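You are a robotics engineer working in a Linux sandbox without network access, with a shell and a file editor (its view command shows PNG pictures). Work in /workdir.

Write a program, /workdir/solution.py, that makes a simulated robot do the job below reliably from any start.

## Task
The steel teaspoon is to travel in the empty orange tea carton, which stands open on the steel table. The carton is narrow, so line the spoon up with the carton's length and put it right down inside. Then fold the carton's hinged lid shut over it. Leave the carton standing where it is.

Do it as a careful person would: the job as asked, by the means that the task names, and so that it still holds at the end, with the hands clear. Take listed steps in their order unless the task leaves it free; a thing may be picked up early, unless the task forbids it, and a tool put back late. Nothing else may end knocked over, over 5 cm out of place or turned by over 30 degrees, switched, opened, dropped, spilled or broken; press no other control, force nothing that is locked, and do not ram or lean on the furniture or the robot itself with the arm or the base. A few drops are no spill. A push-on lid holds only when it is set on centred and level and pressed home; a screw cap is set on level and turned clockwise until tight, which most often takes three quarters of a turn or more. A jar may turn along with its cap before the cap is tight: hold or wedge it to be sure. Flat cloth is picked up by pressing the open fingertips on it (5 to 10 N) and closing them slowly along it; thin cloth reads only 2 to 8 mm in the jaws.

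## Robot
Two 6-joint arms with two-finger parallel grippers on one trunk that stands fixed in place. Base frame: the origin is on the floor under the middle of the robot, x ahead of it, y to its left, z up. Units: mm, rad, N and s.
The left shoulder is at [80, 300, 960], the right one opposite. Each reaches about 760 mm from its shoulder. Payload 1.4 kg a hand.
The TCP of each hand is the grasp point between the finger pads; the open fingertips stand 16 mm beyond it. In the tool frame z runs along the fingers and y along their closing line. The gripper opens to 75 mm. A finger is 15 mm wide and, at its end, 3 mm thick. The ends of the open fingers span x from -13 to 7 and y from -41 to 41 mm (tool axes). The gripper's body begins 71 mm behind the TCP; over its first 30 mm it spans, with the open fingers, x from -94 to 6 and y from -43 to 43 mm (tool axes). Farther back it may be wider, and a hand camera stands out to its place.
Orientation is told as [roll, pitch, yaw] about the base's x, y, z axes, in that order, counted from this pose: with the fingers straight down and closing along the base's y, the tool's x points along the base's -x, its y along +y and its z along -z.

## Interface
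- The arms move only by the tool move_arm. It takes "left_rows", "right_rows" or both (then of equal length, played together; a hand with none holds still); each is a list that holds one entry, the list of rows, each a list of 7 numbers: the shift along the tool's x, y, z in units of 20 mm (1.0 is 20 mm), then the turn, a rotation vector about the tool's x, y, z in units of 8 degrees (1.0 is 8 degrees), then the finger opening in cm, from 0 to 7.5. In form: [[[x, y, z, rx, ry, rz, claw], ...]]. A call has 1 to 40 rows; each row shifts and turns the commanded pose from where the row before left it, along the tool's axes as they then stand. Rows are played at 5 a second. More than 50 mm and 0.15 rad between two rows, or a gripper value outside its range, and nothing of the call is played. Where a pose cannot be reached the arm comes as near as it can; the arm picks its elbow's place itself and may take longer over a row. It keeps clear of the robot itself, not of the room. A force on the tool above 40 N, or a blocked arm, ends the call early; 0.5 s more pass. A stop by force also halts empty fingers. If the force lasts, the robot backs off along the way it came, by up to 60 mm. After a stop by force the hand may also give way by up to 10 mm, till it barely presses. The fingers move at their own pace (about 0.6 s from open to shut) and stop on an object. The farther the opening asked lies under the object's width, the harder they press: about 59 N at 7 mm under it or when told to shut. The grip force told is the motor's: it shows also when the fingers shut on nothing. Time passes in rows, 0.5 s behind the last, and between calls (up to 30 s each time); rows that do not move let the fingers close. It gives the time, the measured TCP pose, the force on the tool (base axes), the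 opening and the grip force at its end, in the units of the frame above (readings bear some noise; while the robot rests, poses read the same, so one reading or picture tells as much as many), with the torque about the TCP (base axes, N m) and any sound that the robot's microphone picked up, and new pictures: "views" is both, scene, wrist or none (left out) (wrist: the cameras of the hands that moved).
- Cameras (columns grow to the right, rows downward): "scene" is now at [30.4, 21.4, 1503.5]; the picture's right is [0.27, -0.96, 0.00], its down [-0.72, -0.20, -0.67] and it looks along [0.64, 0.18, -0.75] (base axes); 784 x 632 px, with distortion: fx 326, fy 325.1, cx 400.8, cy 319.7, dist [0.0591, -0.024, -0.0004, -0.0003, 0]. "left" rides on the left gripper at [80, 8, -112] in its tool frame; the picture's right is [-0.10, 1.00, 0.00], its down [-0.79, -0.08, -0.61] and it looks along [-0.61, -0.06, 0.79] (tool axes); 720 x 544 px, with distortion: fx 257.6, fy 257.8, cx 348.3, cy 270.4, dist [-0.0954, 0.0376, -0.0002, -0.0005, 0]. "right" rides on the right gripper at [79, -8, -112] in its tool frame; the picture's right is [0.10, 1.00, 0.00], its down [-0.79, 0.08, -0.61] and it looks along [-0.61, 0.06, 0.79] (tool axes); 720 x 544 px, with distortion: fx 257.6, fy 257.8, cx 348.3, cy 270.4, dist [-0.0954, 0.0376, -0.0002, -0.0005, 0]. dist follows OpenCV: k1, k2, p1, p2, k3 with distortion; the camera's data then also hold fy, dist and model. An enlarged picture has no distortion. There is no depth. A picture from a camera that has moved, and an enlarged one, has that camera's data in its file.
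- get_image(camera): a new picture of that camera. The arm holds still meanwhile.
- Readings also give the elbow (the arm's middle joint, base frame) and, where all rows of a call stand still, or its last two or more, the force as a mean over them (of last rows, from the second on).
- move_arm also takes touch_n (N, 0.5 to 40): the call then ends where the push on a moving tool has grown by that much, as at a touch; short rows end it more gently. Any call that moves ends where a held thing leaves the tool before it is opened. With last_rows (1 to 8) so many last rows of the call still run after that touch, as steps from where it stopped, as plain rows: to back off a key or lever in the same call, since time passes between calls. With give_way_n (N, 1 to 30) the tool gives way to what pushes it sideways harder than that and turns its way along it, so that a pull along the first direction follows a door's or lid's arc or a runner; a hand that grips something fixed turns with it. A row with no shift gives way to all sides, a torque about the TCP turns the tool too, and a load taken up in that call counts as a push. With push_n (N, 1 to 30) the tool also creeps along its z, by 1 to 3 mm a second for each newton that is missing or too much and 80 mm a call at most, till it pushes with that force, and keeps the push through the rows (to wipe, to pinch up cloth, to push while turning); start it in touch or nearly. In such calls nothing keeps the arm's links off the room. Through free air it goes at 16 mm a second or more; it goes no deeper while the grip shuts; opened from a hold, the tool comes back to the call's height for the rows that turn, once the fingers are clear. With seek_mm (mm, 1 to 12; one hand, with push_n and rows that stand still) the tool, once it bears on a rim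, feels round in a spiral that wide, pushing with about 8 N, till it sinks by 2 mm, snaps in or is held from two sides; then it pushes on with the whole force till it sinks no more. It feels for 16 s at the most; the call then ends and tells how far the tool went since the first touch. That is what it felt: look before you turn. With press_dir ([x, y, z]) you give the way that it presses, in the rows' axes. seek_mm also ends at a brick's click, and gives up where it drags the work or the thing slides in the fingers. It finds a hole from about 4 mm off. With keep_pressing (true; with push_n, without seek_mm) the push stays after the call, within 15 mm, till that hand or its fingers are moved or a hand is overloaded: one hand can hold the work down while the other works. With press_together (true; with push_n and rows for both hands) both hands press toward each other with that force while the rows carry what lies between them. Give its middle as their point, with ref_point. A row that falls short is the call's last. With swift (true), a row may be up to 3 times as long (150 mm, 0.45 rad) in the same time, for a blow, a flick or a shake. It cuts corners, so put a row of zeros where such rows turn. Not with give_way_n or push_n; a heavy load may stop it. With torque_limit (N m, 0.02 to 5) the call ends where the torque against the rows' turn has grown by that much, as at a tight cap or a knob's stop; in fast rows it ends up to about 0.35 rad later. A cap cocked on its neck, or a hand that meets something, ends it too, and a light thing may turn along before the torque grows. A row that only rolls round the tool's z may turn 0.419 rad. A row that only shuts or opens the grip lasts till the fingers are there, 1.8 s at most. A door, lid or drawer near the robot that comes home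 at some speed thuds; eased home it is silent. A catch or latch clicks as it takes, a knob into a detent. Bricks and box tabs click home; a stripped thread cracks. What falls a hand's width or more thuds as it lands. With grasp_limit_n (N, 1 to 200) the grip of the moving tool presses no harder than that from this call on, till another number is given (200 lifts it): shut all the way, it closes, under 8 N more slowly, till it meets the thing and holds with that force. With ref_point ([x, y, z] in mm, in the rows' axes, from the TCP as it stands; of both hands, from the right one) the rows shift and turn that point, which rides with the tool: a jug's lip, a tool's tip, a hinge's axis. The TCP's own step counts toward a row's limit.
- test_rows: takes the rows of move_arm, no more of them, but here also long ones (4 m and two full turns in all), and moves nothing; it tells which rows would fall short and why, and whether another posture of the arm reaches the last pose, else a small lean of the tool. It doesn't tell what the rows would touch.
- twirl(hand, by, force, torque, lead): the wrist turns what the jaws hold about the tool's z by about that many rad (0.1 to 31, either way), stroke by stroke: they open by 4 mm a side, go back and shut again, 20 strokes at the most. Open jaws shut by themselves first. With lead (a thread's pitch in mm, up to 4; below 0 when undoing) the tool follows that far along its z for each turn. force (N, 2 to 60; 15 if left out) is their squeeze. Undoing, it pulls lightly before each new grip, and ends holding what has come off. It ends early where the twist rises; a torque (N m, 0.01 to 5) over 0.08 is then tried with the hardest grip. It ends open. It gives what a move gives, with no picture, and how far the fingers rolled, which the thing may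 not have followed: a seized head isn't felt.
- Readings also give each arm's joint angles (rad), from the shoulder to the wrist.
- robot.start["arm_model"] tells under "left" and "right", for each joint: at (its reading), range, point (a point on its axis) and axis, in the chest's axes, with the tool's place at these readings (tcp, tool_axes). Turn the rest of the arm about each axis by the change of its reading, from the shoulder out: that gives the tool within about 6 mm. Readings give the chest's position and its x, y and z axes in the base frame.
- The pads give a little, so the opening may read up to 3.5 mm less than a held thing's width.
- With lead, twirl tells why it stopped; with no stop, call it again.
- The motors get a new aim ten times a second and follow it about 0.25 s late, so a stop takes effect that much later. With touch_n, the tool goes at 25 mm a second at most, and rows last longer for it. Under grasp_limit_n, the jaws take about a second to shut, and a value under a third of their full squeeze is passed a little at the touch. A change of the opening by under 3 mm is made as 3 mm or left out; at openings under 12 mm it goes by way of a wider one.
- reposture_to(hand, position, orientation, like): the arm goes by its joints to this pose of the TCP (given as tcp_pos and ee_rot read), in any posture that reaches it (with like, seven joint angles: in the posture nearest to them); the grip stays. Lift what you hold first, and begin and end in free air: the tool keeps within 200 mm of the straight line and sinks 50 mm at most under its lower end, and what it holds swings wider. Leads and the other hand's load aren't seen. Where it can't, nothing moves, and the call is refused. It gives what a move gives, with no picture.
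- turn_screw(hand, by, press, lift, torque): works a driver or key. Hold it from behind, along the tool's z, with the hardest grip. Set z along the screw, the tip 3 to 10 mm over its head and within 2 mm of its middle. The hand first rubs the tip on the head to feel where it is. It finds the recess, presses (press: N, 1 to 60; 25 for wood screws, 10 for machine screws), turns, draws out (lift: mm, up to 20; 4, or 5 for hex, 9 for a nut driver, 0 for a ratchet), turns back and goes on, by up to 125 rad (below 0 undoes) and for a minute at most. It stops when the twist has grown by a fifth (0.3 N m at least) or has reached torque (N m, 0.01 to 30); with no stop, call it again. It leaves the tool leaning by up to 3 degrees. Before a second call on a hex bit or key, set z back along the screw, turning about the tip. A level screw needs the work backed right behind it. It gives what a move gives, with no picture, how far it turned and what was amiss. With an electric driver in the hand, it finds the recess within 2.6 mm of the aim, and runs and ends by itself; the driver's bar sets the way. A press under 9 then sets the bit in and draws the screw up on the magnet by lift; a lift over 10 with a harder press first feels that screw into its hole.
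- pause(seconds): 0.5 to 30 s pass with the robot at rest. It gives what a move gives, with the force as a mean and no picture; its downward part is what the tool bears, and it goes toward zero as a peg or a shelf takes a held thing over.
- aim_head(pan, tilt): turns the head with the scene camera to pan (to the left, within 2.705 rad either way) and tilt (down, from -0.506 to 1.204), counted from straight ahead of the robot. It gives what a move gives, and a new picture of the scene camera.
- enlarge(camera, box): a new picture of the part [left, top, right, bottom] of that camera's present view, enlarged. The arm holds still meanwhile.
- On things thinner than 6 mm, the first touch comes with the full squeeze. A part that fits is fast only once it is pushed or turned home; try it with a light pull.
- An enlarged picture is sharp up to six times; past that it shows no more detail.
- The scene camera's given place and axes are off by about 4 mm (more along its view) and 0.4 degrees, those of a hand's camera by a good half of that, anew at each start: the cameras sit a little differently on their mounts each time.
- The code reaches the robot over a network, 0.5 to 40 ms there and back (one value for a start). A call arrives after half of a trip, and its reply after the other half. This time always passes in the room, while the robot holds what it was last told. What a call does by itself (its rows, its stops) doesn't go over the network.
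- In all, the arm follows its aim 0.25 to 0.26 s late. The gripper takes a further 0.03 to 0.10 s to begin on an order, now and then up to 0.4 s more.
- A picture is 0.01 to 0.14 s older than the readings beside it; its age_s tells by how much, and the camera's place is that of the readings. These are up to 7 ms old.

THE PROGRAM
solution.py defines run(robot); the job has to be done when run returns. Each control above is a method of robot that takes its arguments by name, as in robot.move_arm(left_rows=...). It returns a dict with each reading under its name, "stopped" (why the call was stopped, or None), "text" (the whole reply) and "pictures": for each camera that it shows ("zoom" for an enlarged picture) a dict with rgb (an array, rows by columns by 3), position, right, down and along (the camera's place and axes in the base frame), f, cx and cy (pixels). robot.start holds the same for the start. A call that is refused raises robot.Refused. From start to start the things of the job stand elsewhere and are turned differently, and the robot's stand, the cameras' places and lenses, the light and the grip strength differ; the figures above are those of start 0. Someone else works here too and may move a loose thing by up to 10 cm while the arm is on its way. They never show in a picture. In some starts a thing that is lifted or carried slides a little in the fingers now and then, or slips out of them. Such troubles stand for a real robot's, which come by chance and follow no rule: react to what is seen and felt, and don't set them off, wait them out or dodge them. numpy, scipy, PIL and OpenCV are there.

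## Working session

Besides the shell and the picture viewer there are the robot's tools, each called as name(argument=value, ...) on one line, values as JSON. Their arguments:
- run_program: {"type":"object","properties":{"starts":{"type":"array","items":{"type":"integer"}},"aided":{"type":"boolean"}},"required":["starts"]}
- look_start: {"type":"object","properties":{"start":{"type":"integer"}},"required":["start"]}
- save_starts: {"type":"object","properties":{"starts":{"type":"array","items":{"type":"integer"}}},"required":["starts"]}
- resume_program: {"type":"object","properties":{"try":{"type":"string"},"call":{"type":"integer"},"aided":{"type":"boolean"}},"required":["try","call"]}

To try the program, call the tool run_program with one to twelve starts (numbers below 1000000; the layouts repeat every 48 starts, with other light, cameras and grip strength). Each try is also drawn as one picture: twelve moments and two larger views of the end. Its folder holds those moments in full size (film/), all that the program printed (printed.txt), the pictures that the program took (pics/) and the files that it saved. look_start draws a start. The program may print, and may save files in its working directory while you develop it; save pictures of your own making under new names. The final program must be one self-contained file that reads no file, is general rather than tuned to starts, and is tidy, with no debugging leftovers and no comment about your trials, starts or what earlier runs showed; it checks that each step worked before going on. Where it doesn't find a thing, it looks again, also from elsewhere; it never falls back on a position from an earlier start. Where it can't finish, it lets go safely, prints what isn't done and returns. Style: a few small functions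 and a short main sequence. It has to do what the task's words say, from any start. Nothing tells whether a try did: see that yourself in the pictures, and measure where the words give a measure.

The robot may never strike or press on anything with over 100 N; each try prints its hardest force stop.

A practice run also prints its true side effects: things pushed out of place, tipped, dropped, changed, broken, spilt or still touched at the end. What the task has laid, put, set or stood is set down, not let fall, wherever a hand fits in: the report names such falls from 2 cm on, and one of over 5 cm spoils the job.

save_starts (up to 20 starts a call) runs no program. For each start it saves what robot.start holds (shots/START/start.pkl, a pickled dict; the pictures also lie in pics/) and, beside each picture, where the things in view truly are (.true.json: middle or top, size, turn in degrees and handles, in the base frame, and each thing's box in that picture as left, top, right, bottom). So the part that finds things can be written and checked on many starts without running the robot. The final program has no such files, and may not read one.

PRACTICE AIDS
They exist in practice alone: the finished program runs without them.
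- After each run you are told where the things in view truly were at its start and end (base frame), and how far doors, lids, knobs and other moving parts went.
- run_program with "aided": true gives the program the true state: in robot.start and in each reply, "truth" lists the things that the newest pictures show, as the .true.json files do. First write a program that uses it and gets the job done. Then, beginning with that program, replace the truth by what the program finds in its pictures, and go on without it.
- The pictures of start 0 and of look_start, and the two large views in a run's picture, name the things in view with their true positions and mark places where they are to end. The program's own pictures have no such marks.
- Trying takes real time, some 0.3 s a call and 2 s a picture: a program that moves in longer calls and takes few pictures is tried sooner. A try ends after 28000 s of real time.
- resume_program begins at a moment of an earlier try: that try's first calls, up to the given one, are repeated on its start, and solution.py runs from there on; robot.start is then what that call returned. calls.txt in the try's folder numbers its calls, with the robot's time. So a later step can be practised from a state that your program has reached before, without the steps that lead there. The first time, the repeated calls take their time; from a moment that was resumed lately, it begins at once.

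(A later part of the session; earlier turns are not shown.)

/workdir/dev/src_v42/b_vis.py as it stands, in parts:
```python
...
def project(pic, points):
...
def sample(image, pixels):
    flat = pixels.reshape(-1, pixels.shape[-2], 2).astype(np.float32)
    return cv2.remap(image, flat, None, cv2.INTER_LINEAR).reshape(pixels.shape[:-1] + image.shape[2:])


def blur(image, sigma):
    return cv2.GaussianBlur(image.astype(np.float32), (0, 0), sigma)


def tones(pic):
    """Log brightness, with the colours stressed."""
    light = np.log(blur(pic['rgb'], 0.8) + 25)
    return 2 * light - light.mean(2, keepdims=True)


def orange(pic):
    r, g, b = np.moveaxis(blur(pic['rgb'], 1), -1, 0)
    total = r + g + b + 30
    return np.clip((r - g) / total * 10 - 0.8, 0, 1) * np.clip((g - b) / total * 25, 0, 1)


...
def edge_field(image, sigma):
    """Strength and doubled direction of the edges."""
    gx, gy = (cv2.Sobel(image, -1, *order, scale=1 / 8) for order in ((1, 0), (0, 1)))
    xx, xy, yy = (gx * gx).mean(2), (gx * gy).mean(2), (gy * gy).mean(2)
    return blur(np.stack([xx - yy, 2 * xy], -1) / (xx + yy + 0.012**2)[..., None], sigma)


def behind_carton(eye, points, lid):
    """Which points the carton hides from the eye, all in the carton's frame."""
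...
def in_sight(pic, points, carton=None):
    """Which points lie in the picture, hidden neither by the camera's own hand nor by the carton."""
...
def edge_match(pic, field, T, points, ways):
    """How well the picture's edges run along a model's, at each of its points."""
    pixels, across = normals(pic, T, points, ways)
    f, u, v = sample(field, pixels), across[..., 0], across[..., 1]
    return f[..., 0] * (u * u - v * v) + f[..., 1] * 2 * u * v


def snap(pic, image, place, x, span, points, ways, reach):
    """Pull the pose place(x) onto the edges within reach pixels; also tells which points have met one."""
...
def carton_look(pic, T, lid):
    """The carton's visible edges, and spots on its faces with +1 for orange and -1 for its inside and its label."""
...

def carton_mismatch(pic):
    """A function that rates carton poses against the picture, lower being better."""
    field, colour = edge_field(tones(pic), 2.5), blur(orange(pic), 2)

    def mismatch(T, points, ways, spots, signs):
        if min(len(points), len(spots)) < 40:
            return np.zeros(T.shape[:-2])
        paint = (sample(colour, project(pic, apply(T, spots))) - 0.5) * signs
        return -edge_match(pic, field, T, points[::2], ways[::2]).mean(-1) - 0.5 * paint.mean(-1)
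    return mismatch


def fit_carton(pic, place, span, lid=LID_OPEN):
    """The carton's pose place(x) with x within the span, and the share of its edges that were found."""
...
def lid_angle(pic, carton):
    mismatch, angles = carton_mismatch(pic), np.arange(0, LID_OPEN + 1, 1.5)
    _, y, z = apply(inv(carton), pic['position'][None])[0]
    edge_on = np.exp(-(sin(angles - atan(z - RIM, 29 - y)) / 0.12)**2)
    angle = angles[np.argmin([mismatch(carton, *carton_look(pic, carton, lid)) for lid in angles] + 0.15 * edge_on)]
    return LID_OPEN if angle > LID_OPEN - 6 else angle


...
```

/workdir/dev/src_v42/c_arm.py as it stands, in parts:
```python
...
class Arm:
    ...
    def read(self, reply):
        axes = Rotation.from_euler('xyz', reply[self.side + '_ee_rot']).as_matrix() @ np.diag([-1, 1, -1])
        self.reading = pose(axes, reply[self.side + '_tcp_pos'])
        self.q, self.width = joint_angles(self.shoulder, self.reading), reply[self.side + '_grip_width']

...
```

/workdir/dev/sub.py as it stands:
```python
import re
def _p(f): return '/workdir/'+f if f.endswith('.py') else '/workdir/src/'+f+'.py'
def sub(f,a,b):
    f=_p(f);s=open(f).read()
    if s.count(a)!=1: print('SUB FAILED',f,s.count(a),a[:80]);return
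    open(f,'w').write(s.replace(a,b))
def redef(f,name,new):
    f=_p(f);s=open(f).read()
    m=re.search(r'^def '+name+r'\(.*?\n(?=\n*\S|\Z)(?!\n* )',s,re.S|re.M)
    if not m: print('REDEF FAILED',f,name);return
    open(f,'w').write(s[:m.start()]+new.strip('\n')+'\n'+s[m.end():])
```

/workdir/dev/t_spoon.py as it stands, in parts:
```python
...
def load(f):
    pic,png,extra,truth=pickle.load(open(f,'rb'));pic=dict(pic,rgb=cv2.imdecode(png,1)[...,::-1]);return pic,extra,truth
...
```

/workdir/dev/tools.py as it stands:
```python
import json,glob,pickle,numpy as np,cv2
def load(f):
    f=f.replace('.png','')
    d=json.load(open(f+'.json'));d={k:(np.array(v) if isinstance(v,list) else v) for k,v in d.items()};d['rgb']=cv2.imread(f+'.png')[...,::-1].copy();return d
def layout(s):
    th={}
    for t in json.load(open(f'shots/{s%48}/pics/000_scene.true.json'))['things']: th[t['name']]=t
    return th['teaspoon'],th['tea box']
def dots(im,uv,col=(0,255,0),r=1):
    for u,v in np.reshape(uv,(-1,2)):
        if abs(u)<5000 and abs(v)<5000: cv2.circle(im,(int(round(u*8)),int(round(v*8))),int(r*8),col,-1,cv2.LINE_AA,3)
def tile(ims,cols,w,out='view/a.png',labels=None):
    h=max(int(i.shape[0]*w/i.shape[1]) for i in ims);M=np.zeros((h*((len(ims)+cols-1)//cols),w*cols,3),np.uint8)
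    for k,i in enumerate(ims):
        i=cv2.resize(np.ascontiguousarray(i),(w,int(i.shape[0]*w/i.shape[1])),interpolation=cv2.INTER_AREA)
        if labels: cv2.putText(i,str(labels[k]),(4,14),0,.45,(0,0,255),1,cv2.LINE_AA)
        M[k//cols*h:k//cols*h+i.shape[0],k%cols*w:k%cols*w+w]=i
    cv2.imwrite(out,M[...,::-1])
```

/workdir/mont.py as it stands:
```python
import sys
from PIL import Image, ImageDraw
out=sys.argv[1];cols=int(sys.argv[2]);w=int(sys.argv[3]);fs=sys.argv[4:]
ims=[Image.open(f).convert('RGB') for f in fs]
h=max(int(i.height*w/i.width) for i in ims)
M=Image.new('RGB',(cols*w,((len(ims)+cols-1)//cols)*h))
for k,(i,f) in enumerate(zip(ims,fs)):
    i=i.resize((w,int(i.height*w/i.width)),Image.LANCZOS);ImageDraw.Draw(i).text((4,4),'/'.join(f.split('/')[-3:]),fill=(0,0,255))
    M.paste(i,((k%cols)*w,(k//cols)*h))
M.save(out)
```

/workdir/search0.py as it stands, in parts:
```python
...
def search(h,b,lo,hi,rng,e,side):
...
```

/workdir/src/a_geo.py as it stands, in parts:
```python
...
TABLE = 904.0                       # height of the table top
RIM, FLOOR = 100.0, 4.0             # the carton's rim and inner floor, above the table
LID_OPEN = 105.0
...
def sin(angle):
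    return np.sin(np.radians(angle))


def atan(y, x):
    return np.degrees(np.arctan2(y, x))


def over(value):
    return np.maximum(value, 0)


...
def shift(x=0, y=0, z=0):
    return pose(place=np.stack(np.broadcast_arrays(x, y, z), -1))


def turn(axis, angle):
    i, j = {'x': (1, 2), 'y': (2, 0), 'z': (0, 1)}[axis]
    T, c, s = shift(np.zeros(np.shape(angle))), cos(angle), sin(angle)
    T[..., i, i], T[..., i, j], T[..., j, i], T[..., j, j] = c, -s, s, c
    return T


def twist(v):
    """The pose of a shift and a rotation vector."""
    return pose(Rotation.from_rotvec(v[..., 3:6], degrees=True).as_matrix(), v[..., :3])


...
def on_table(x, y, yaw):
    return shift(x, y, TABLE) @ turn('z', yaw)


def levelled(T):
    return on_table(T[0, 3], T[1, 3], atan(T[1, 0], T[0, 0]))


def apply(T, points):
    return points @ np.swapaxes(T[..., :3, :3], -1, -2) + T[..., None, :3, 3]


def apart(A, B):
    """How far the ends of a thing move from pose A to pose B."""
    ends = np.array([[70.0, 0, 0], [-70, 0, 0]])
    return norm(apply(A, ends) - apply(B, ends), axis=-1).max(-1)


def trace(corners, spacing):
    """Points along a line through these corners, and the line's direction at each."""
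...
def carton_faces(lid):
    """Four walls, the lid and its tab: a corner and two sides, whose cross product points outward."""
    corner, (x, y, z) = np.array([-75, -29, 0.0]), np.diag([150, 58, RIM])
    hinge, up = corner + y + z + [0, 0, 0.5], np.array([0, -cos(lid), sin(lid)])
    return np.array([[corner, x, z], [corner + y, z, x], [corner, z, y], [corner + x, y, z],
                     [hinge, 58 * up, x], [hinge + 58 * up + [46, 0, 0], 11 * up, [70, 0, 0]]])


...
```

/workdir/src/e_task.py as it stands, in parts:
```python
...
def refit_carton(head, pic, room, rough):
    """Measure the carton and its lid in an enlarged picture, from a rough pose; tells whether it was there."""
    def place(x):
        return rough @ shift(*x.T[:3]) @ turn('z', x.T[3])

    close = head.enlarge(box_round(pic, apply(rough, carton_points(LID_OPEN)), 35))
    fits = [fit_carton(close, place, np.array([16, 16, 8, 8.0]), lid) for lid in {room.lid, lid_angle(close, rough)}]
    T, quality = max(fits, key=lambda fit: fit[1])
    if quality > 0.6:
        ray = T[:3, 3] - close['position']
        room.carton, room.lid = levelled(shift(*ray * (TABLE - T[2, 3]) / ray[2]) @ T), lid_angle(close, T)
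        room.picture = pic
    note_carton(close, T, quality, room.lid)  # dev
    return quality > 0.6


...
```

run_program(starts=[42,4,13,45,2,14], aided=true)

```text
start 42: the program ran to its end; ended at 155 s after 107 calls; force stops 0; side effects: none; picture: runs/043_start42/film.png
truly, at the start (base frame, mm): teaspoon middle [479.0, -99.0, 911.0], turned -73.0 degrees; tea box middle [709.0, 45.0, 954.0], turned 86.0 degrees; tea box lid middle [672.0, 48.0, 1036.0], turned to 105.0 degrees (shut 0.0, open 105.0); can opener head middle [295.0, 593.0, 917.0], slid to -0.0 (shut 0.0, open 100.0); red jar lid middle [598.0, 428.0, 907.0], turned -90.0 degrees
truly, at the end (base frame, mm): teaspoon middle [479.0, -99.0, 911.0], turned -73.0 degrees; tea box middle [711.0, 45.0, 954.0], turned 86.0 degrees; tea box lid middle [714.0, 45.0, 1005.0], turned to -0.0 degrees (shut 0.0, open 105.0); can opener crank middle [203.0, 593.0, 1017.0], turned to 0.0 degrees (shut 0.0, open 360.0); can opener head middle [295.0, 593.0, 917.0], slid to -0.0 (shut 0.0, open 100.0); red jar lid middle [598.0, 428.0, 907.0], turned -90.0 degrees
truly, parts that move: tea box lid turns from 0 (shut) to 105 (open) degrees: 105 at the start, -0 to 105 on the way, -0 at the end; can opener head slides from 0 (shut) to 100 (open) mm: -0 at the start, -0 to -0 on the way, -0 at the end; can opener crank turns from 0 (shut) to 360 (open) degrees: 0 at the start, 0 to 0 on the way, 0 at the end
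L 105.0 105.0 | FOLD r 2 | T0:-0.29 | T0:-0.25 | T0:-0.21 | L 3.0 2.6 | FOLD l 0 | T0:-0.15 | T0:-0.15 | T0:-0.15 | L 0.0 -0.0 | cpu 19 calls 107

start 4: the program ran to its end; ended at 212 s after 140 calls; force stops 0; side effects: none; picture: runs/043_start4/film.png
truly, at the start (base frame, mm): teaspoon middle [456.0, 93.0, 911.0], turned 12.0 degrees; tea box middle [625.0, 86.0, 954.0], turned 136.0 degrees; tea box lid middle [599.0, 60.0, 1036.0], turned to 105.0 degrees (shut 0.0, open 105.0); red jar lid middle [548.0, 525.0, 907.0], turned -90.0 degrees; can opener head middle [245.0, 693.0, 917.0], slid to -0.0 (shut 0.0, open 100.0); can opener crank middle [153.0, 693.0, 1017.0], turned to 0.0 degrees (shut 0.0, open 360.0)
truly, at the end (base frame, mm): teaspoon middle [456.0, 93.0, 911.0], turned 12.0 degrees; tea box middle [625.0, 86.0, 954.0], turned 136.0 degrees; tea box lid middle [601.0, 62.0, 1037.0], turned to 98.7 degrees (shut 0.0, open 105.0); red jar lid middle [548.0, 525.0, 907.0], turned -90.0 degrees
truly, parts that move: tea box lid turns from 0 (shut) to 105 (open) degrees: 105 at the start, 98.7 to 105 on the way, 98.7 at the end; can opener head slides from 0 (shut) to 100 (open) mm: -0 at the start, -0 to -0 on the way, -0 at the end; can opener crank turns from 0 (shut) to 360 (open) degrees: 0 at the start, 0 to 0 on the way, 0 at the end
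L 105.0 105.0 | FOLD r 0 | T9:0.35 | ! carton tips | L 105.0 103.4 | FOLD l 0 | T8:0.26 | ! carton tips | L 105.0 103.0 | FOLD l 1 | T8:0.13 | ! carton tips | L 99.0 99.4 | FOLD r 0 | T6:0.21 | ! carton tips | L 99.0 99.1 | FOLD l 0 | T7:0.12 | ! carton tips | cpu 30 calls 140

start 13: the program ran to its end; ended at 140 s after 95 calls; force stops 0; side effects: none; picture: runs/043_start13/film.png
truly, at the start (base frame, mm): teaspoon middle [737.0, -118.0, 911.0], turned 106.0 degrees; tea box middle [587.0, 118.0, 954.0], turned -91.0 degrees; tea box lid middle [624.0, 117.0, 1036.0], turned to 105.0 degrees (shut 0.0, open 105.0); red jar lid middle [699.0, 400.0, 907.0], turned -90.0 degrees; can opener head middle [445.0, 643.0, 917.0], slid to -0.0 (shut 0.0, open 100.0); can opener crank middle [353.0, 643.0, 1017.0], turned to 0.0 degrees (shut 0.0, open 360.0)
truly, at the end (base frame, mm): teaspoon middle [737.0, -118.0, 911.0], turned 106.0 degrees; tea box middle [562.0, 35.0, 954.0], turned -84.0 degrees; tea box lid middle [559.0, 34.0, 1005.0], turned to -0.0 degrees (shut 0.0, open 105.0); can opener crank middle [353.0, 643.0, 1017.0], turned to 0.0 degrees (shut 0.0, open 360.0); can opener head middle [445.0, 643.0, 917.0], slid to -0.0 (shut 0.0, open 100.0)
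truly, parts that move: tea box lid turns from 0 (shut) to 105 (open) degrees: 105 at the start, -0 to 105 on the way, -0 at the end; can opener head slides from 0 (shut) to 100 (open) mm: -0 at the start, -0 to -0 on the way, -0 at the end; can opener crank turns from 0 (shut) to 360 (open) degrees: 0 at the start, 0 to 0 on the way, 0 at the end; silver drive wheel turns from 0 (shut) to 360 (open) degrees: 0 at the start, 0 to 0 on the way, 0 at the end
L 105.0 105.0 | ! carton has been  | L 105.0 105.0 | FOLD l 15 | T0:-0.23 | T0:-0.17 | T0:-0.11 | L 1.5 -0.0 | cpu 19 calls 95

start 45: the program ran to its end; ended at 8 s after 4 calls; force stops 0; side effects: none; picture: runs/043_start45/film.png
truly, at the start (base frame, mm): teaspoon middle [514.0, -61.0, 911.0], turned -108.0 degrees; tea box middle [610.0, 122.0, 954.0], turned -94.0 degrees; tea box lid middle [647.0, 119.0, 1036.0], turned to 105.0 degrees (shut 0.0, open 105.0); red jar lid middle [581.0, 450.0, 907.0], turned -90.0 degrees; can opener head middle [395.0, 693.0, 917.0], slid to -0.0 (shut 0.0, open 100.0); can opener crank middle [303.0, 693.0, 1017.0], turned to 0.0 degrees (shut 0.0, open 360.0)
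truly, at the end (base frame, mm): teaspoon middle [514.0, -61.0, 911.0], turned -108.0 degrees; tea box middle [610.0, 122.0, 954.0], turned -94.0 degrees; tea box lid middle [647.0, 119.0, 1036.0], turned to 105.0 degrees (shut 0.0, open 105.0); red jar lid middle [581.0, 450.0, 907.0], turned -90.0 degrees; can opener crank middle [303.0, 693.0, 1017.0], turned to 0.0 degrees (shut 0.0, open 360.0)
truly, parts that move: tea box lid turns from 0 (shut) to 105 (open) degrees: 105 at the start, 105 to 105 on the way, 105 at the end; can opener head slides from 0 (shut) to 100 (open) mm: -0 at the start, -0 to -0 on the way, -0 at the end; can opener crank turns from 0 (shut) to 360 (open) degrees: 0 at the start, 0 to 0 on the way, 0 at the end
L 0.0 105.0 | cpu 3 calls 4

start 2: the program ran to its end; ended at 216 s after 155 calls; force stops 0; side effects: none; picture: runs/043_start2/film.png
truly, at the start (base frame, mm): teaspoon middle [508.0, -265.0, 911.0], turned 79.0 degrees; tea box middle [545.0, -66.0, 954.0], turned -167.0 degrees; tea box lid middle [553.0, -102.0, 1036.0], turned to 105.0 degrees (shut 0.0, open 105.0); red jar lid middle [598.0, 217.0, 907.0], turned -90.0 degrees; can opener head middle [295.0, 643.0, 917.0], slid to -0.0 (shut 0.0, open 100.0)
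truly, at the end (base frame, mm): teaspoon middle [508.0, -265.0, 911.0], turned 79.0 degrees; tea box middle [546.0, -64.0, 954.0], turned -166.0 degrees; tea box lid middle [544.0, -62.0, 1005.0], turned to -0.0 degrees (shut 0.0, open 105.0); red jar lid middle [598.0, 217.0, 907.0], turned -90.0 degrees; can opener crank middle [203.0, 643.0, 1017.0], turned to 0.0 degrees (shut 0.0, open 360.0); can opener head middle [295.0, 643.0, 917.0], slid to -0.0 (shut 0.0, open 100.0)
truly, parts that move: tea box lid turns from 0 (shut) to 105 (open) degrees: 105 at the start, -0 to 105 on the way, -0 at the end; can opener head slides from 0 (shut) to 100 (open) mm: -0 at the start, -0 to -0 on the way, -0 at the end; can opener crank turns from 0 (shut) to 360 (open) degrees: 0 at the start, 0 to 0 on the way, 0 at the end; silver drive wheel turns from 0 (shut) to 360 (open) degrees: 0 at the start, 0 to 0 on the way, 0 at the end
L 105.0 105.0 | FOLD r 1 | T9:0.39 | ! carton tips | L 105.0 104.3 | FOLD r 0 | T9:0.37 | ! carton tips | L 97.5 96.6 | FOLD r 1 | T6:0.22 | ! carton tips | L 96.0 95.2 | FOLD r 2 | T6:0.21 | ! carton tips | L 96.0 94.8 | FOLD r 2 | T0:-0.29 | T0:-0.32 | T0:-0.16 | cpu 27 calls 155

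start 14: the program ran to its end; ended at 106 s after 70 calls; force stops 0; side effects: none; picture: runs/043_start14/film.png
truly, at the start (base frame, mm): teaspoon middle [489.0, -83.0, 911.0], turned -19.0 degrees; tea box middle [639.0, 249.0, 954.0], turned -76.0 degrees; tea box lid middle [675.0, 258.0, 1036.0], turned to 105.0 degrees (shut 0.0, open 105.0); can opener head middle [295.0, 643.0, 917.0], slid to -0.0 (shut 0.0, open 100.0); red jar lid middle [598.0, 516.0, 907.0], turned -90.0 degrees
truly, at the end (base frame, mm): teaspoon middle [489.0, -83.0, 911.0], turned -19.0 degrees; tea box middle [643.0, 249.0, 954.0], turned -75.0 degrees; tea box lid middle [640.0, 247.0, 1005.0], turned to -0.0 degrees (shut 0.0, open 105.0); can opener crank middle [203.0, 643.0, 1017.0], turned to 0.0 degrees (shut 0.0, open 360.0); can opener head middle [295.0, 643.0, 917.0], slid to -0.0 (shut 0.0, open 100.0); red jar lid middle [598.0, 516.0, 907.0], turned -90.0 degrees
truly, parts that move: tea box lid turns from 0 (shut) to 105 (open) degrees: 105 at the start, -0 to 105 on the way, -0 at the end; can opener head slides from 0 (shut) to 100 (open) mm: -0 at the start, -0 to -0 on the way, -0 at the end; can opener crank turns from 0 (shut) to 360 (open) degrees: 0 at the start, 0 to 0 on the way, 0 at the end; silver drive wheel turns from 0 (shut) to 360 (open) degrees: 0 at the start, 0 to 0 on the way, 0 at the end
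L 105.0 105.0 | FOLD l 45 | T0:-0.20 | T0:-0.17 | T0:-0.23 | L 0.0 -0.0 | cpu 13 calls 70
```

```bash
cd /workdir && cat runs/043_start45/log.txt | cut -c1-200; ls runs/043_start45/pics; python mont.py view/a.png 2 640 runs/043_start45/o01_carton.jpg runs/043_start45/pics/*scene.png | tail -1
```

```text
[1]    mv l 12 [323.0, 299.0, 1174.0] miss [3.4, -0.9, -4.0] 0.2 F [-1.0, 0.0, -3.0] w 38.8  
[2]    mv r 12 [321.0, -301.0, 1178.0] miss [1.9, -0.6, -0.6] 0.4 F [2.0, 1.0, 2.0] w 38.8  
[4] carton o01 q0.86 lid 0.0 [617.5, 119.0, 899.0] [2.5, 7.7, -5.0, 0.0, 0.0, 0.3]
[4] L 0.0 105.0
[4] cpu 3 calls 4
000_left.json
000_left.png
000_right.json
000_right.png
000_scene.json
000_scene.png
004_scene.json
004_scene.png
005_zoom.json
005_zoom.png
```

View /workdir/view/a.png

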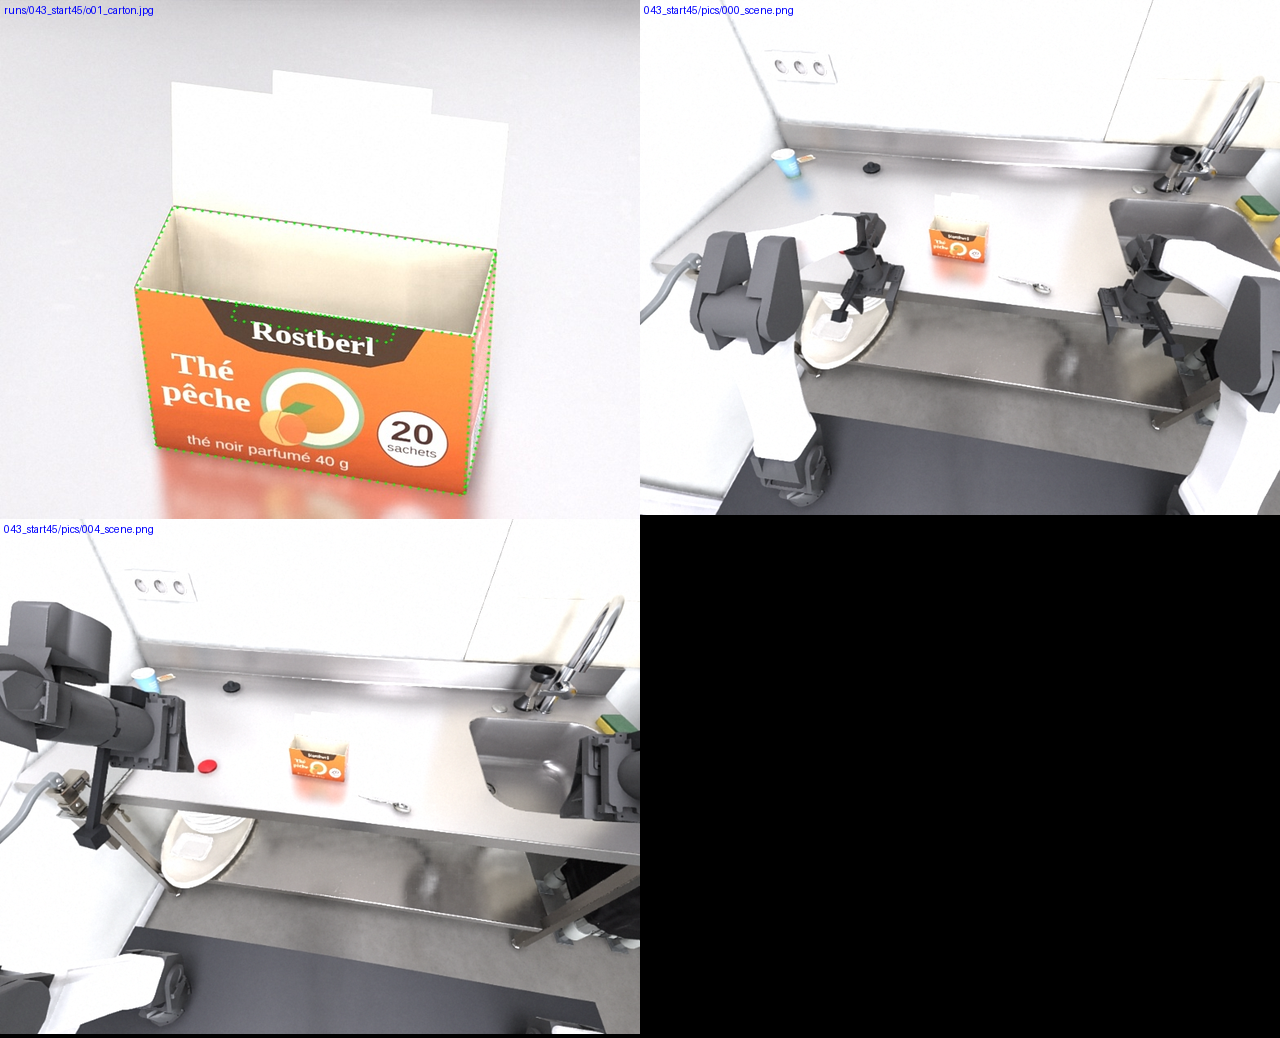

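```bash
cd /workdir && cat dev/t_lid2.py | cut -c1-250; cat dev/recs.py | cut -c1-250; ls runs/0[234]*/d*_carton.pkl | wc -l
```

```text
exec(open('dev/off.py').read())
from multiprocessing import Pool
import re
def ld(f):
    meta,png,extra,truth=pickle.load(open(f,'rb'));return dict(meta,rgb=cv2.imdecode(png,1)[...,::-1].copy()),extra,truth
def onel(f):
    pic,extra,truth=ld(f)
    if 'tea box lid' not in truth: return
    t=truth['tea box lid'];b=truth['tea box']
    if apart(on_table(*b['centre'][:2],b['yaw']),extra['T'])>25: return
    return f[5:-11],float(lid_angle(pic,extra['T'])),float(extra['lid']),t
def oneg(s):
    st,arms,room=setup(s);pic=st['pictures']['scene'];return s,round(float(apart(guess_carton(pic,105),room.carton)))
F=[]
for d in sorted(glob.glob('runs/02[1-9]_start*')+glob.glob('runs/03*')):
    g=sorted(glob.glob(d+'/d*_carton.pkl'));F+=g[:1]+g[-1:]
with Pool(2) as p:
    R=[r for r in p.map(onel,F) if r];print(R[-1][3])
    key=[k for k,v in R[-1][3].items() if 'joint' in k or 'value' in k or 'at'==k or 'turn' in k]
    print(key,[(r[1],r[2]) for r in R if r[1]<105 or r[2]<105].__len__())
    from collections import Counter
    print(Counter((r[1],r[2],str([r[3][k] for k in key])) for r in R))
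    print(p.map(oneg,range(48)))
import pickle,glob,sys,numpy as np
R=[]
for f in sorted(glob.glob(f'runs/{sys.argv[1]}_*/data.pkl')):
    for k,r in enumerate(pickle.load(open(f,'rb'))): r['st']=f.split('/')[1][9:];r['k']=k;R.append(r)
def show(r): return f"{r['st']}.{r['k']} s{r['s']} p{r['p']} l{r['l']} F{r['F']} t0 {r['tilt0']} w{r['w']} {r.get('lost','')[:12]} {r.get('tilt','')} {r.get('err','')}"
685
```

```bash
cd /workdir && cat > dev/t_lid3.py <<'EOF'
exec(open('dev/off.py').read())
from multiprocessing import Pool
def ld(f):
    meta,png,extra,truth=pickle.load(open(f,'rb'));return dict(meta,rgb=cv2.imdecode(png,1)[...,::-1].copy()),extra,truth
A=np.arange(0,106,1.5)
def onel(f):
    pic,extra,truth=ld(f)
    if 'tea box lid' not in truth or 'tea box' not in truth: return
    t=truth['tea box lid'];b=truth['tea box'];T=extra['T']
    if apart(on_table(*b['centre'][:2],b['yaw']),T)>25 or b['tilt']>2: return
    field, colour = edge_field(tones(pic), 2.5), blur(orange(pic), 2);E=[];P=[]
    for lid in A:
        points,ways,spots,signs=carton_look(pic,T,lid)
        P.append(((sample(colour, project(pic, apply(T, spots))) - 0.5) * signs).mean());E.append(edge_match(pic, field, T, points[::2], ways[::2]).mean())
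    _, y, z = apply(inv(T), pic['position'][None])[0]
    return f[5:-11],t['now'],np.array(E),np.array(P),np.exp(-(sin(A - atan(z - RIM, 29 - y)) / 0.12)**2)
F=[]
for d in sorted(glob.glob('runs/0[234]*')):
    g=sorted(glob.glob(d+'/d*_carton.pkl'));F+=g if '/04' in d else g[:1]+g[-2:]
with Pool(2) as p: R=[r for r in p.map(onel,sorted(set(F))) if r]
pickle.dump(R,open('dev/lid3.pkl','wb'));print(len(R))
EOF
OMP_NUM_THREADS=1 python dev/t_lid3.py; cat > dev/t_lid4.py <<'EOF'
import pickle,numpy as np
R=pickle.load(open('dev/lid3.pkl','rb'));A=np.arange(0,106,1.5)
print(len(R),sum(r[1]>99 for r in R),sum(r[1]<2 for r in R))
for w in (0.5,1,1.5,2,3):
  for eo in (0.15,0.25):
    bad=[];marg=[]
    for n,t,E,P,O in R:
        c=-E-w*P+eo*O;a=A[c.argmin()];a=105 if a>99 else a
        if abs(a-t)>(6.1 if t>10 else 3.1): bad.append((n,t,float(a)))
        marg.append(c[abs(A-t)>20].min()-c[abs(A-t)<5].min())
    print(w,eo,np.round(np.sort(marg)[:6],2),bad)
EOF
python dev/t_lid4.py
```

```text
264
264 191 64
0.5 0.15 [-0.02  0.03  0.03  0.04  0.05  0.05] [('033_start69/d29', 3.0, 7.5), ('043_start45/d01', 105.0, 0.0)]
0.5 0.25 [-0.06 -0.06 -0.02  0.    0.03  0.05] [('029_start35/d01', 105.0, 0.0), ('029_start35/d37', 105.0, 0.0), ('033_start69/d29', 3.0, 7.5), ('043_start45/d01', 105.0, 0.0)]
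1 0.15 [-0.01  0.04  0.06  0.06  0.06  0.06] [('033_start69/d29', 3.0, 7.5), ('043_start45/d01', 105.0, 40.5)]
1 0.25 [0.01 0.02 0.03 0.04 0.06 0.06] [('033_start69/d29', 3.0, 7.5)]
1.5 0.15 [-0.01  0.04  0.05  0.06  0.06  0.06] [('033_start69/d29', 3.0, 7.5), ('043_start45/d01', 105.0, 40.5)]
1.5 0.25 [0.03 0.04 0.05 0.06 0.06 0.06] [('033_start69/d29', 3.0, 7.5)]
2 0.15 [-0.01 -0.    0.06  0.06  0.06  0.06] [('024_start45/d22', -0.0, 90.0), ('033_start69/d29', 3.0, 7.5), ('043_start45/d01', 105.0, 40.5)]
2 0.25 [-0.    0.03  0.06  0.06  0.06  0.06] [('024_start45/d22', -0.0, 90.0), ('033_start69/d29', 3.0, 7.5)]
3 0.15 [-0.09 -0.01  0.06  0.06  0.06  0.06] [('024_start45/d22', -0.0, 90.0), ('033_start69/d29', 3.0, 7.5), ('043_start45/d01', 105.0, 40.5)]
3 0.25 [-0.09  0.03  0.06  0.06  0.06  0.06] [('024_start45/d22', -0.0, 90.0), ('029_start44/d42', 97.1, 105.0), ('033_start69/d29', 3.0, 7.5)]
```

```bash
cd /workdir && cat >> dev/t_lid4.py <<'EOF'
for w in (0.5,1.2):
    L=[]
    for n,t,E,P,O in R:
        c=-E-w*P+0.2*O;m=abs(A-t)>20;L.append((round(float(c[m].min()-c[abs(A-t)<5].min()),2),n,t,float(A[m][c[m].argmin()])))
    print(w,*sorted(L)[:14],sep='\n  ')
EOF
python dev/t_lid4.py | tail -30; python mont.py view/a.png 3 420 runs/024_start45/o22_carton.jpg runs/029_start35/o01_carton.jpg runs/033_start69/o29_carton.jpg
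```

```text
0.5
  (-0.02, '029_start35/d01', 105.0, 0.0)
  (-0.02, '043_start45/d01', 105.0, 0.0)
  (-0.01, '029_start35/d37', 105.0, 0.0)
  (0.03, '034_start234/d01', 105.0, 13.5)
  (0.05, '021_start5/d01', 105.0, 0.0)
  (0.05, '021_start5/d37', 105.0, 0.0)
  (0.05, '021_start5/d40', 105.0, 0.0)
  (0.05, '024_start45/d01', 105.0, 0.0)
  (0.05, '024_start45/d19', 105.0, 0.0)
  (0.05, '025_start45/d01', 105.0, 0.0)
  (0.05, '025_start45/d08', 105.0, 0.0)
  (0.05, '026_start5/d01', 105.0, 0.0)
  (0.05, '026_start5/d94', 105.0, 0.0)
  (0.05, '027_start5/d01', 105.0, 0.0)
1.2
  (0.03, '043_start45/d01', 105.0, 84.0)
  (0.04, '034_start234/d01', 105.0, 3.0)
  (0.06, '024_start45/d01', 105.0, 82.5)
  (0.06, '024_start45/d19', 105.0, 82.5)
  (0.06, '025_start45/d01', 105.0, 82.5)
  (0.06, '025_start45/d08', 105.0, 84.0)
  (0.07, '024_start45/d22', -0.0, 90.0)
  (0.07, '033_start138/d20', 105.0, 6.0)
  (0.07, '034_start138/d16', 105.0, 6.0)
  (0.08, '024_start42/d01', 105.0, 1.5)
  (0.08, '024_start42/d52', 105.0, 1.5)
  (0.08, '025_start42/d01', 105.0, 1.5)
  (0.08, '025_start42/d08', 105.0, 1.5)
  (0.08, '031_start90/d15', 105.0, 4.5)
```

View /workdir/view/a.png

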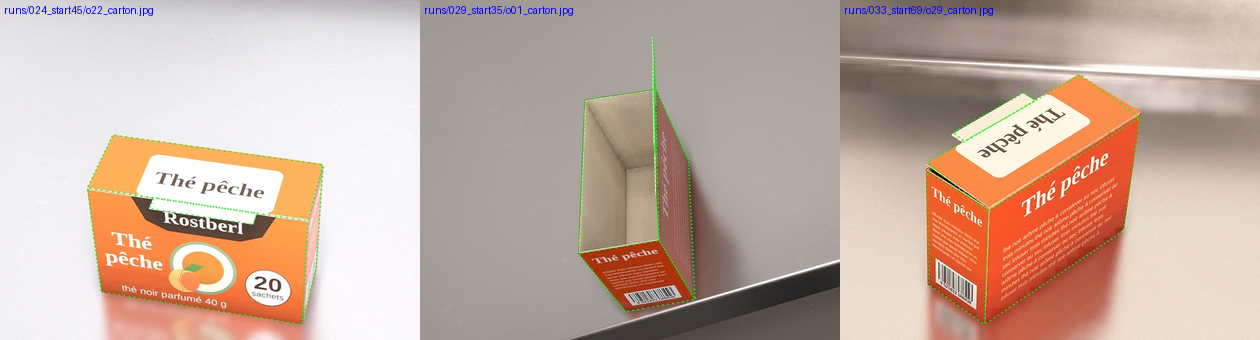

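```bash
cd /workdir && python - <<'EOF'
exec(open('dev/sub.py').read())
sub('b_vis','''def carton_mismatch(pic):
    """A function that rates carton poses against the picture, lower being better."""''','''def carton_mismatch(pic, colour_weight=0.5):
    """A function that rates carton poses against the picture, lower being better."""''')
sub('b_vis',".mean(-1) - 0.5 * paint.mean(-1)",".mean(-1) - colour_weight * paint.mean(-1)")
redef('b_vis','lid_angle','''def lid_angle(pic, carton, folded):
    """How far the lid is open. Seen edge on it shows too little to go by; before a fold, it is likely wide open."""
    mismatch, angles = carton_mismatch(pic, 1.1), np.arange(0, LID_OPEN + 1, 1.5)
    _, y, z = apply(inv(carton), pic['position'][None])[0]
    doubt = 0.2 * np.exp(-(sin(angles - atan(z - RIM, 29 - y)) / 0.12)**2) + (not folded) * over(96 - angles) / 250
    angle = angles[np.argmin([mismatch(carton, *carton_look(pic, carton, lid)) for lid in angles] + doubt)]
    return LID_OPEN if angle > LID_OPEN - 6 else angle
''')
sub('e_task',"""    fits = [fit_carton(close, place, np.array([16, 16, 8, 8.0]), lid) for lid in {room.lid, lid_angle(close, rough)}]
    T, quality = max(fits, key=lambda fit: fit[1])
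""","""    lids = {room.lid, lid_angle(close, rough, room.folds)}
    T, quality = max((fit_carton(close, place, np.array([16, 16, 8, 8.0]), lid) for lid in lids), key=lambda f: f[1])
""")
sub('e_task',"""        room.carton, room.lid = levelled(shift(*ray * (TABLE - T[2, 3]) / ray[2]) @ T), lid_angle(close, T)
        room.picture = pic
""","""        room.carton = levelled(shift(*ray * (TABLE - T[2, 3]) / ray[2]) @ T)
        room.lid, room.picture = lid_angle(close, T, room.folds), pic
""")
EOF
grep -h 'carton o' runs/0[234]*/log.txt | python -c "
import sys,re,numpy as np
G=[];B=[]
for l in sys.stdin:
    m=re.search(r'q(\S+) lid (\S+) \[.*?\] (\[.*\])',l)
    if m:
        e=eval(m[3]);(G if max(abs(e[0]),abs(e[1]))<18 and abs(e[5])<4 else B).append(float(m[1]))
print(len(G),np.sort(G)[:40]);print(len(B),np.sort(B)[::-1][:30])"
grep 'carton o' runs/0[234]*/log.txt | awk '{q=substr($4,2)+0; if (q>0.57 && q<0.69) print}' | cut -c1-150 | awk -F: '!s[$1]++'
```

```text
593 [0.19 0.2  0.2  0.2  0.2  0.21 0.22 0.22 0.22 0.22 0.22 0.22 0.23 0.23
 0.24 0.24 0.25 0.25 0.26 0.27 0.6  0.61 0.61 0.61 0.61 0.61 0.62 0.63
 0.63 0.63 0.63 0.63 0.66 0.68 0.68 0.68 0.69 0.69 0.69 0.7 ]
92 [0.56 0.56 0.55 0.55 0.55 0.54 0.54 0.54 0.53 0.52 0.52 0.52 0.52 0.52
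 0.52 0.51 0.51 0.51 0.51 0.51 0.51 0.51 0.51 0.51 0.51 0.51 0.5  0.5
 0.5  0.5 ]
runs/033_start69/log.txt:[207] carton o29 q0.61 lid 7.5 [736.2, 9.3, 898.8] [-3.4, -7.1, -5.2, 0.0, 0.0, -1.2]
runs/034_start234/log.txt:[4] carton o01 q0.61 lid 105.0 [709.8, 43.7, 911.8] [-1.2, -0.9, 7.8, 0.0, 0.0, 1.0]
runs/038_start42/log.txt:[4] carton o01 q0.68 lid 105.0 [703.4, 37.2, 902.5] [-8.2, 5.0, -1.5, 0.0, 0.0, 0.8]
runs/039_start42/log.txt:[4] carton o01 q0.68 lid 105.0 [703.5, 37.2, 902.5] [-8.2, 5.0, -1.5, 0.0, 0.0, 0.8]
runs/043_start4/log.txt:[54] carton o11 q0.66 lid 105.0 [622.5, 80.0, 911.5] [-2.4, 6.0, 7.5, 0.0, 0.0, -0.5]
runs/043_start42/log.txt:[4] carton o01 q0.68 lid 105.0 [703.5, 37.2, 902.5] [-8.2, 5.0, -1.5, 0.0, 0.0, 0.8]
```

```bash
cd /workdir && cat > dev/t_q.py <<'EOF'
exec(open('dev/off.py').read())
def ld(f):
    meta,png,extra,truth=pickle.load(open(f,'rb'));return dict(meta,rgb=cv2.imdecode(png,1)[...,::-1].copy()),extra,truth
out=[]
for k,f in enumerate(sys.argv[1:]):
    pic,e,t=ld('runs/'+f+'_carton.pkl');T=e['T'];P,W,_,_=carton_look(pic,T,e['lid'])
    x,met=snap(pic,tones(pic),lambda x:T@shift(*x.T[:3])@turn('z',x.T[3]),np.zeros(4),np.array([16,16,8,8.]),P,W,2)
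    im=pic['rgb'][...,::-1].copy()
    for (u,v),m in zip(project(pic,apply(T,P)),met): cv2.circle(im,(int(u*8),int(v*8)),10,(0,255,0) if m>0.5 else (255,0,0),-1,cv2.LINE_AA,3)
    cv2.imwrite(f'view/q{k}.png',im);print(f,met.mean())
EOF
python dev/t_q.py 034_start234/d01 043_start42/d01 043_start4/d11 033_start69/d29 && python mont.py view/a.png 2 640 view/q[0-3].png
```

```text
034_start234/d01 0.61437964
043_start42/d01 0.7315804
043_start4/d11 0.6586051
033_start69/d29 0.60377884
```

View /workdir/view/a.png

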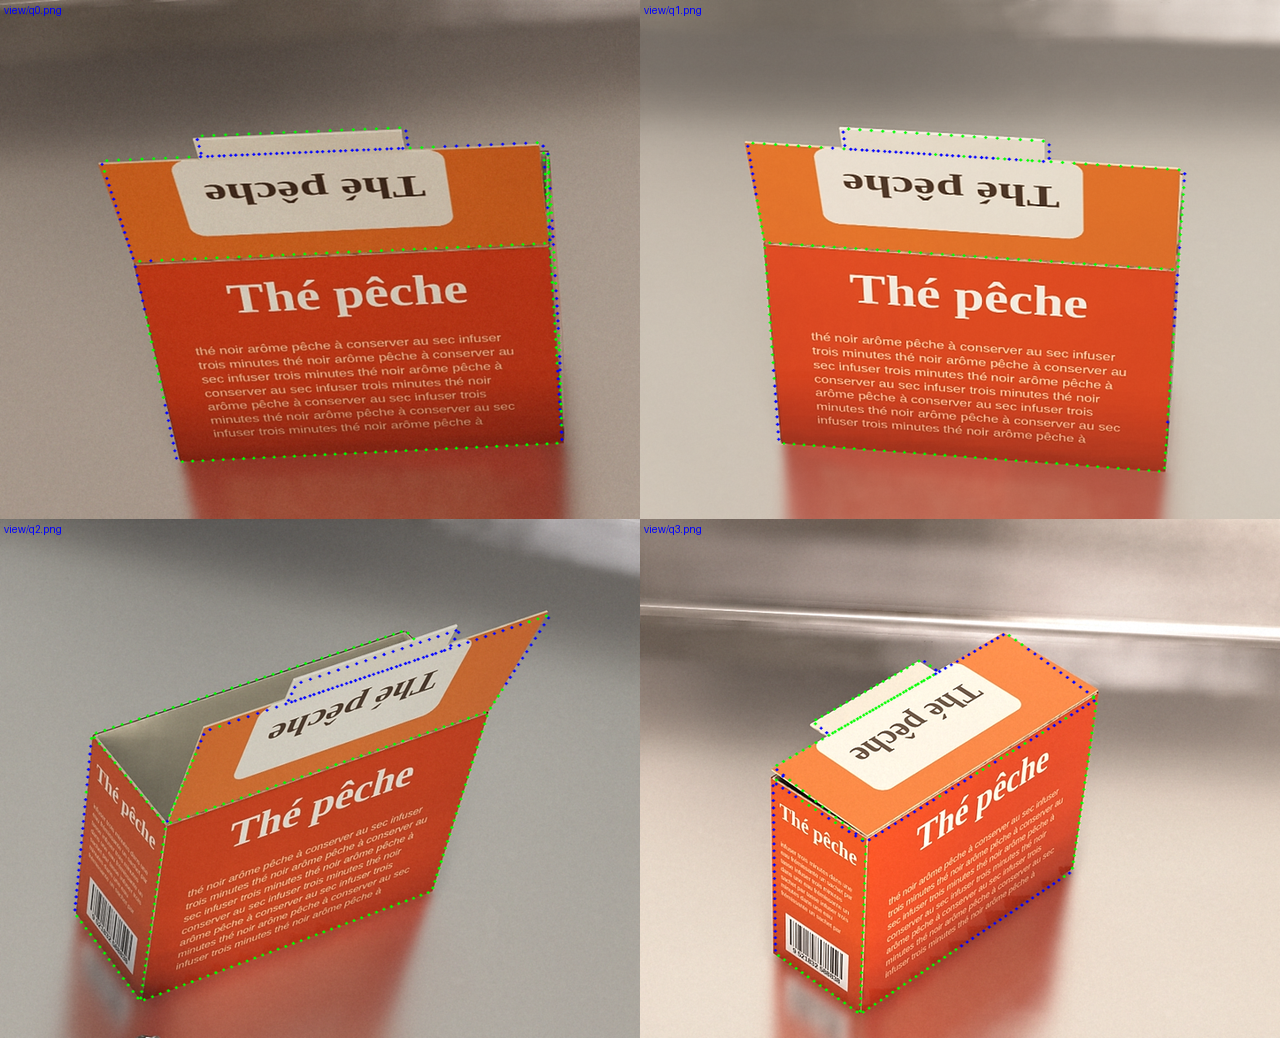

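```bash
cd /workdir && grep 'carton o' runs/0[1234]*/log.txt | grep -v 034_start234 | python -c "
import sys,re,numpy as np
B=[]
for l in sys.stdin:
    m=re.search(r'q(\S+) lid (\S+) \[.*?\] (\[.*\])',l)
    if m:
        e=eval(m[3])
        if not(max(abs(e[0]),abs(e[1]))<18 and abs(e[5])<4): B.append((float(m[1]),l[5:30],e))
print(len(B),*sorted(B)[::-1][:8],sep='\n')"
cat > dev/t_q2.py <<'EOF'
exec(open('dev/off.py').read())
from multiprocessing import Pool
def ld(f):
    meta,png,extra,truth=pickle.load(open(f,'rb'));return dict(meta,rgb=cv2.imdecode(png,1)[...,::-1].copy()),extra,truth
def look2(pic,T,lid,seam,thick):
    eye, edges = apply(inv(T), pic['position'][None])[0], {}
    for k, (corner, a, b) in enumerate(carton_faces(lid)):
        n=np.cross(a,b);n=n/norm(n);outside = (eye - corner) @ n > 0
        c=corner+(k>3)*n*thick[int(outside)]
        for j,(start, way) in enumerate(((c, a), (c, b), (c + a, b), (c + b, a))):
            if outside or min(start[2], start[2] + way[2]) >= RIM-1*(k>3):
                P,W=trace([start, start + way], 4)
                if not seam and (k,j) in((4,2),(5,1)): m=abs(P[:,0]-6)>35;P,W=P[m],W[m]
                edges[tuple(np.round((start-c+corner) / 2 + way / 4))] = P,W
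    points, ways = map(np.vstack, zip(*edges.values()))
    a=in_sight(pic, apply(T, points)) & ~behind_carton(eye, points, lid)
    return points[a],ways[a]
V=[(1,(0,0)),(0,(0,0)),(0,(0,0.7)),(0,(0,1.4)),(0,(-0.5,1))]
def one(f):
    pic,e,t=ld(f)
    if 'tea box lid' not in t or 'tea box' not in t: return
    b=t['tea box'];T=e['T'];lid=max(t['tea box lid']['now'],0);head='tool' not in pic
    if head and (apart(on_table(*b['centre'][:2],b['yaw']),T)>25 or b['tilt']>2): return
    out=[];im=tones(pic)
    for seam,thick in V:
        P,W=look2(pic,T,lid,seam,thick)
        if len(P)<40: return
        place,span=((lambda x:T@shift(*x.T[:3])@turn('z',x.T[3])),np.array([16,16,8,8.])) if head else ((lambda x:T@twist(x)),np.repeat([3,1.5],3))
        x=0*span
        for reach in (4,3,2): x,met=snap(pic,im,place,x,span,P,W,reach)
        out.append(met.mean())
    return head,lid,out
F=[]
for d in sorted(glob.glob('runs/03[0-3]*')+glob.glob('runs/029*')+glob.glob('runs/043*')+glob.glob('runs/034*')):
    g=sorted(glob.glob(d+'/d*_carton.pkl'));F+=g[:1]+g[-1:]+sorted(glob.glob(d+'/d*_sight.pkl'))[1:4]
with Pool(2) as p: R=[r for r in p.map(one,F) if r]
for name,sel in (('head open',lambda r:r[0] and r[1]>90),('head shut',lambda r:r[0] and r[1]<10),('wrist',lambda r:not r[0])):
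    Q=np.array([r[2] for r in R if sel(r)]);print(name,len(Q),'mean',Q.mean(0).round(3),'p5',np.percentile(Q,5,axis=0).round(2),'min',Q.min(0).round(2))
EOF
OMP_NUM_THREADS=1 python dev/t_q2.py
```

```text
28
(0.33, '033_start120/log.txt:[16]', [18.0, -33.8, -7.9, 0.0, 0.0, 2.2])
(0.32, '026_start5/log.txt:[373] ', [129.3, 60.6, -10.0, 0.0, 0.0, -66.6])
(0.32, '026_start5/log.txt:[351] ', [138.5, 53.8, 0.0, 0.0, 0.0, -67.0])
(0.32, '026_start5/log.txt:[339] ', [137.9, 54.5, -1.7, 0.0, 0.0, -66.9])
(0.32, '023_start47/log.txt:[29] ', [-51.7, 1.7, -4.5, 0.0, 0.0, -0.8])
(0.31, '026_start5/log.txt:[368] ', [132.0, 58.2, 0.5, 0.0, 0.0, -66.7])
(0.31, '026_start5/log.txt:[356] ', [129.7, 60.7, -2.4, 0.0, 0.0, -66.5])
(0.31, '023_start33/log.txt:[150]', [1.4, -53.3, 10.4, 0.0, 0.0, 2.7])
head open 49 mean [0.857 0.911 0.884 0.847 0.873] p5 [0.71 0.79 0.74 0.66 0.73] min [0.66 0.73 0.7  0.64 0.69]
head shut 30 mean [0.814 0.885 0.932 0.937 0.933] p5 [0.7  0.76 0.82 0.82 0.86] min [0.69 0.71 0.76 0.79 0.8 ]
wrist 117 mean [0.867 0.912 0.908 0.906 0.905] p5 [0.68 0.65 0.64 0.64 0.66] min [0.27 0.27 0.27 0.27 0.26]
```

```bash
cd /workdir && python - <<'EOF'
s=open('dev/t_q2.py').read()
s=s.replace("c=corner+(k>3)*n*thick[int(outside)]","c=corner+(k>3)*np.array([0,*thick])").replace("V=[(1,(0,0)),(0,(0,0)),(0,(0,0.7)),(0,(0,1.4)),(0,(-0.5,1))]","V=[(1,(0,0)),(0,(0,0)),(0,(0,0.5)),(0,(0,1)),(0,(-0.5,0.5)),(0,(-0.5,1))]")
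s=s.replace("return head,lid,out","return head,lid,out,f[5:-10]")
s+="""
print(*sorted((np.round(r[2],2).tolist(),r[3]) for r in R if not r[0] and r[2][0]<0.78),sep='\\n')
"""
open('dev/t_q2.py','w').write(s)
EOF
OMP_NUM_THREADS=1 python dev/t_q2.py
```

```text
head open 49 mean [0.857 0.911 0.919 0.898 0.913 0.904] p5 [0.71 0.79 0.8  0.76 0.77 0.75] min [0.66 0.73 0.72 0.54 0.7  0.56]
head shut 30 mean [0.814 0.885 0.925 0.933 0.913 0.923] p5 [0.7  0.76 0.81 0.86 0.8  0.81] min [0.69 0.71 0.78 0.8  0.71 0.78]
wrist 117 mean [0.867 0.912 0.918 0.912 0.917 0.915] p5 [0.68 0.65 0.65 0.64 0.66 0.68] min [0.27 0.27 0.27 0.28 0.27 0.26]
([0.27000001072883606, 0.27000001072883606, 0.27000001072883606, 0.2800000011920929, 0.27000001072883606, 0.25999999046325684], '033_start120/d03')
([0.4399999976158142, 0.44999998807907104, 0.4399999976158142, 0.44999998807907104, 0.49000000953674316, 0.47999998927116394], '032_start89/d05')
([0.46000000834465027, 0.4699999988079071, 0.550000011920929, 0.5199999809265137, 0.5099999904632568, 0.5199999809265137], '029_start44/d05')
([0.5799999833106995, 0.5799999833106995, 0.550000011920929, 0.5799999833106995, 0.550000011920929, 0.550000011920929], '030_start25/d05')
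([0.5899999737739563, 0.5600000023841858, 0.5600000023841858, 0.5899999737739563, 0.6499999761581421, 0.5899999737739563], '032_start59/d05')
([0.6200000047683716, 0.5699999928474426, 0.5699999928474426, 0.5799999833106995, 0.5699999928474426, 0.5899999737739563], '032_start104/d05')
([0.699999988079071, 0.6600000262260437, 0.6700000166893005, 0.6499999761581421, 0.7300000190734863, 0.7300000190734863], '032_start104/d03')
([0.7300000190734863, 0.8199999928474426, 0.800000011920929, 0.800000011920929, 0.8100000023841858, 0.800000011920929], '031_start72/d04')
([0.7300000190734863, 0.8600000143051147, 0.8600000143051147, 0.8700000047683716, 0.8700000047683716, 0.8399999737739563], '033_start138/d04')
([0.75, 0.8799999952316284, 0.8399999737739563, 0.8500000238418579, 0.8899999856948853, 0.8700000047683716], '033_start95/d03')
([0.7599999904632568, 0.949999988079071, 0.9399999976158142, 0.9100000262260437, 0.8999999761581421, 0.8600000143051147], '029_start34/d04')
([0.7699999809265137, 0.8799999952316284, 0.8299999833106995, 0.800000011920929, 0.949999988079071, 0.9300000071525574], '031_start72/d05')
([0.7699999809265137, 0.8799999952316284, 0.8899999856948853, 0.8399999737739563, 0.800000011920929, 0.8500000238418579], '032_start59/d04')
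([0.7799999713897705, 0.7400000095367432, 0.7400000095367432, 0.6700000166893005, 0.6700000166893005, 0.699999988079071], '032_start104/d04')
([0.7799999713897705, 0.9599999785423279, 0.8999999761581421, 0.8700000047683716, 0.9300000071525574, 0.8799999952316284], '031_start56/d04')
```

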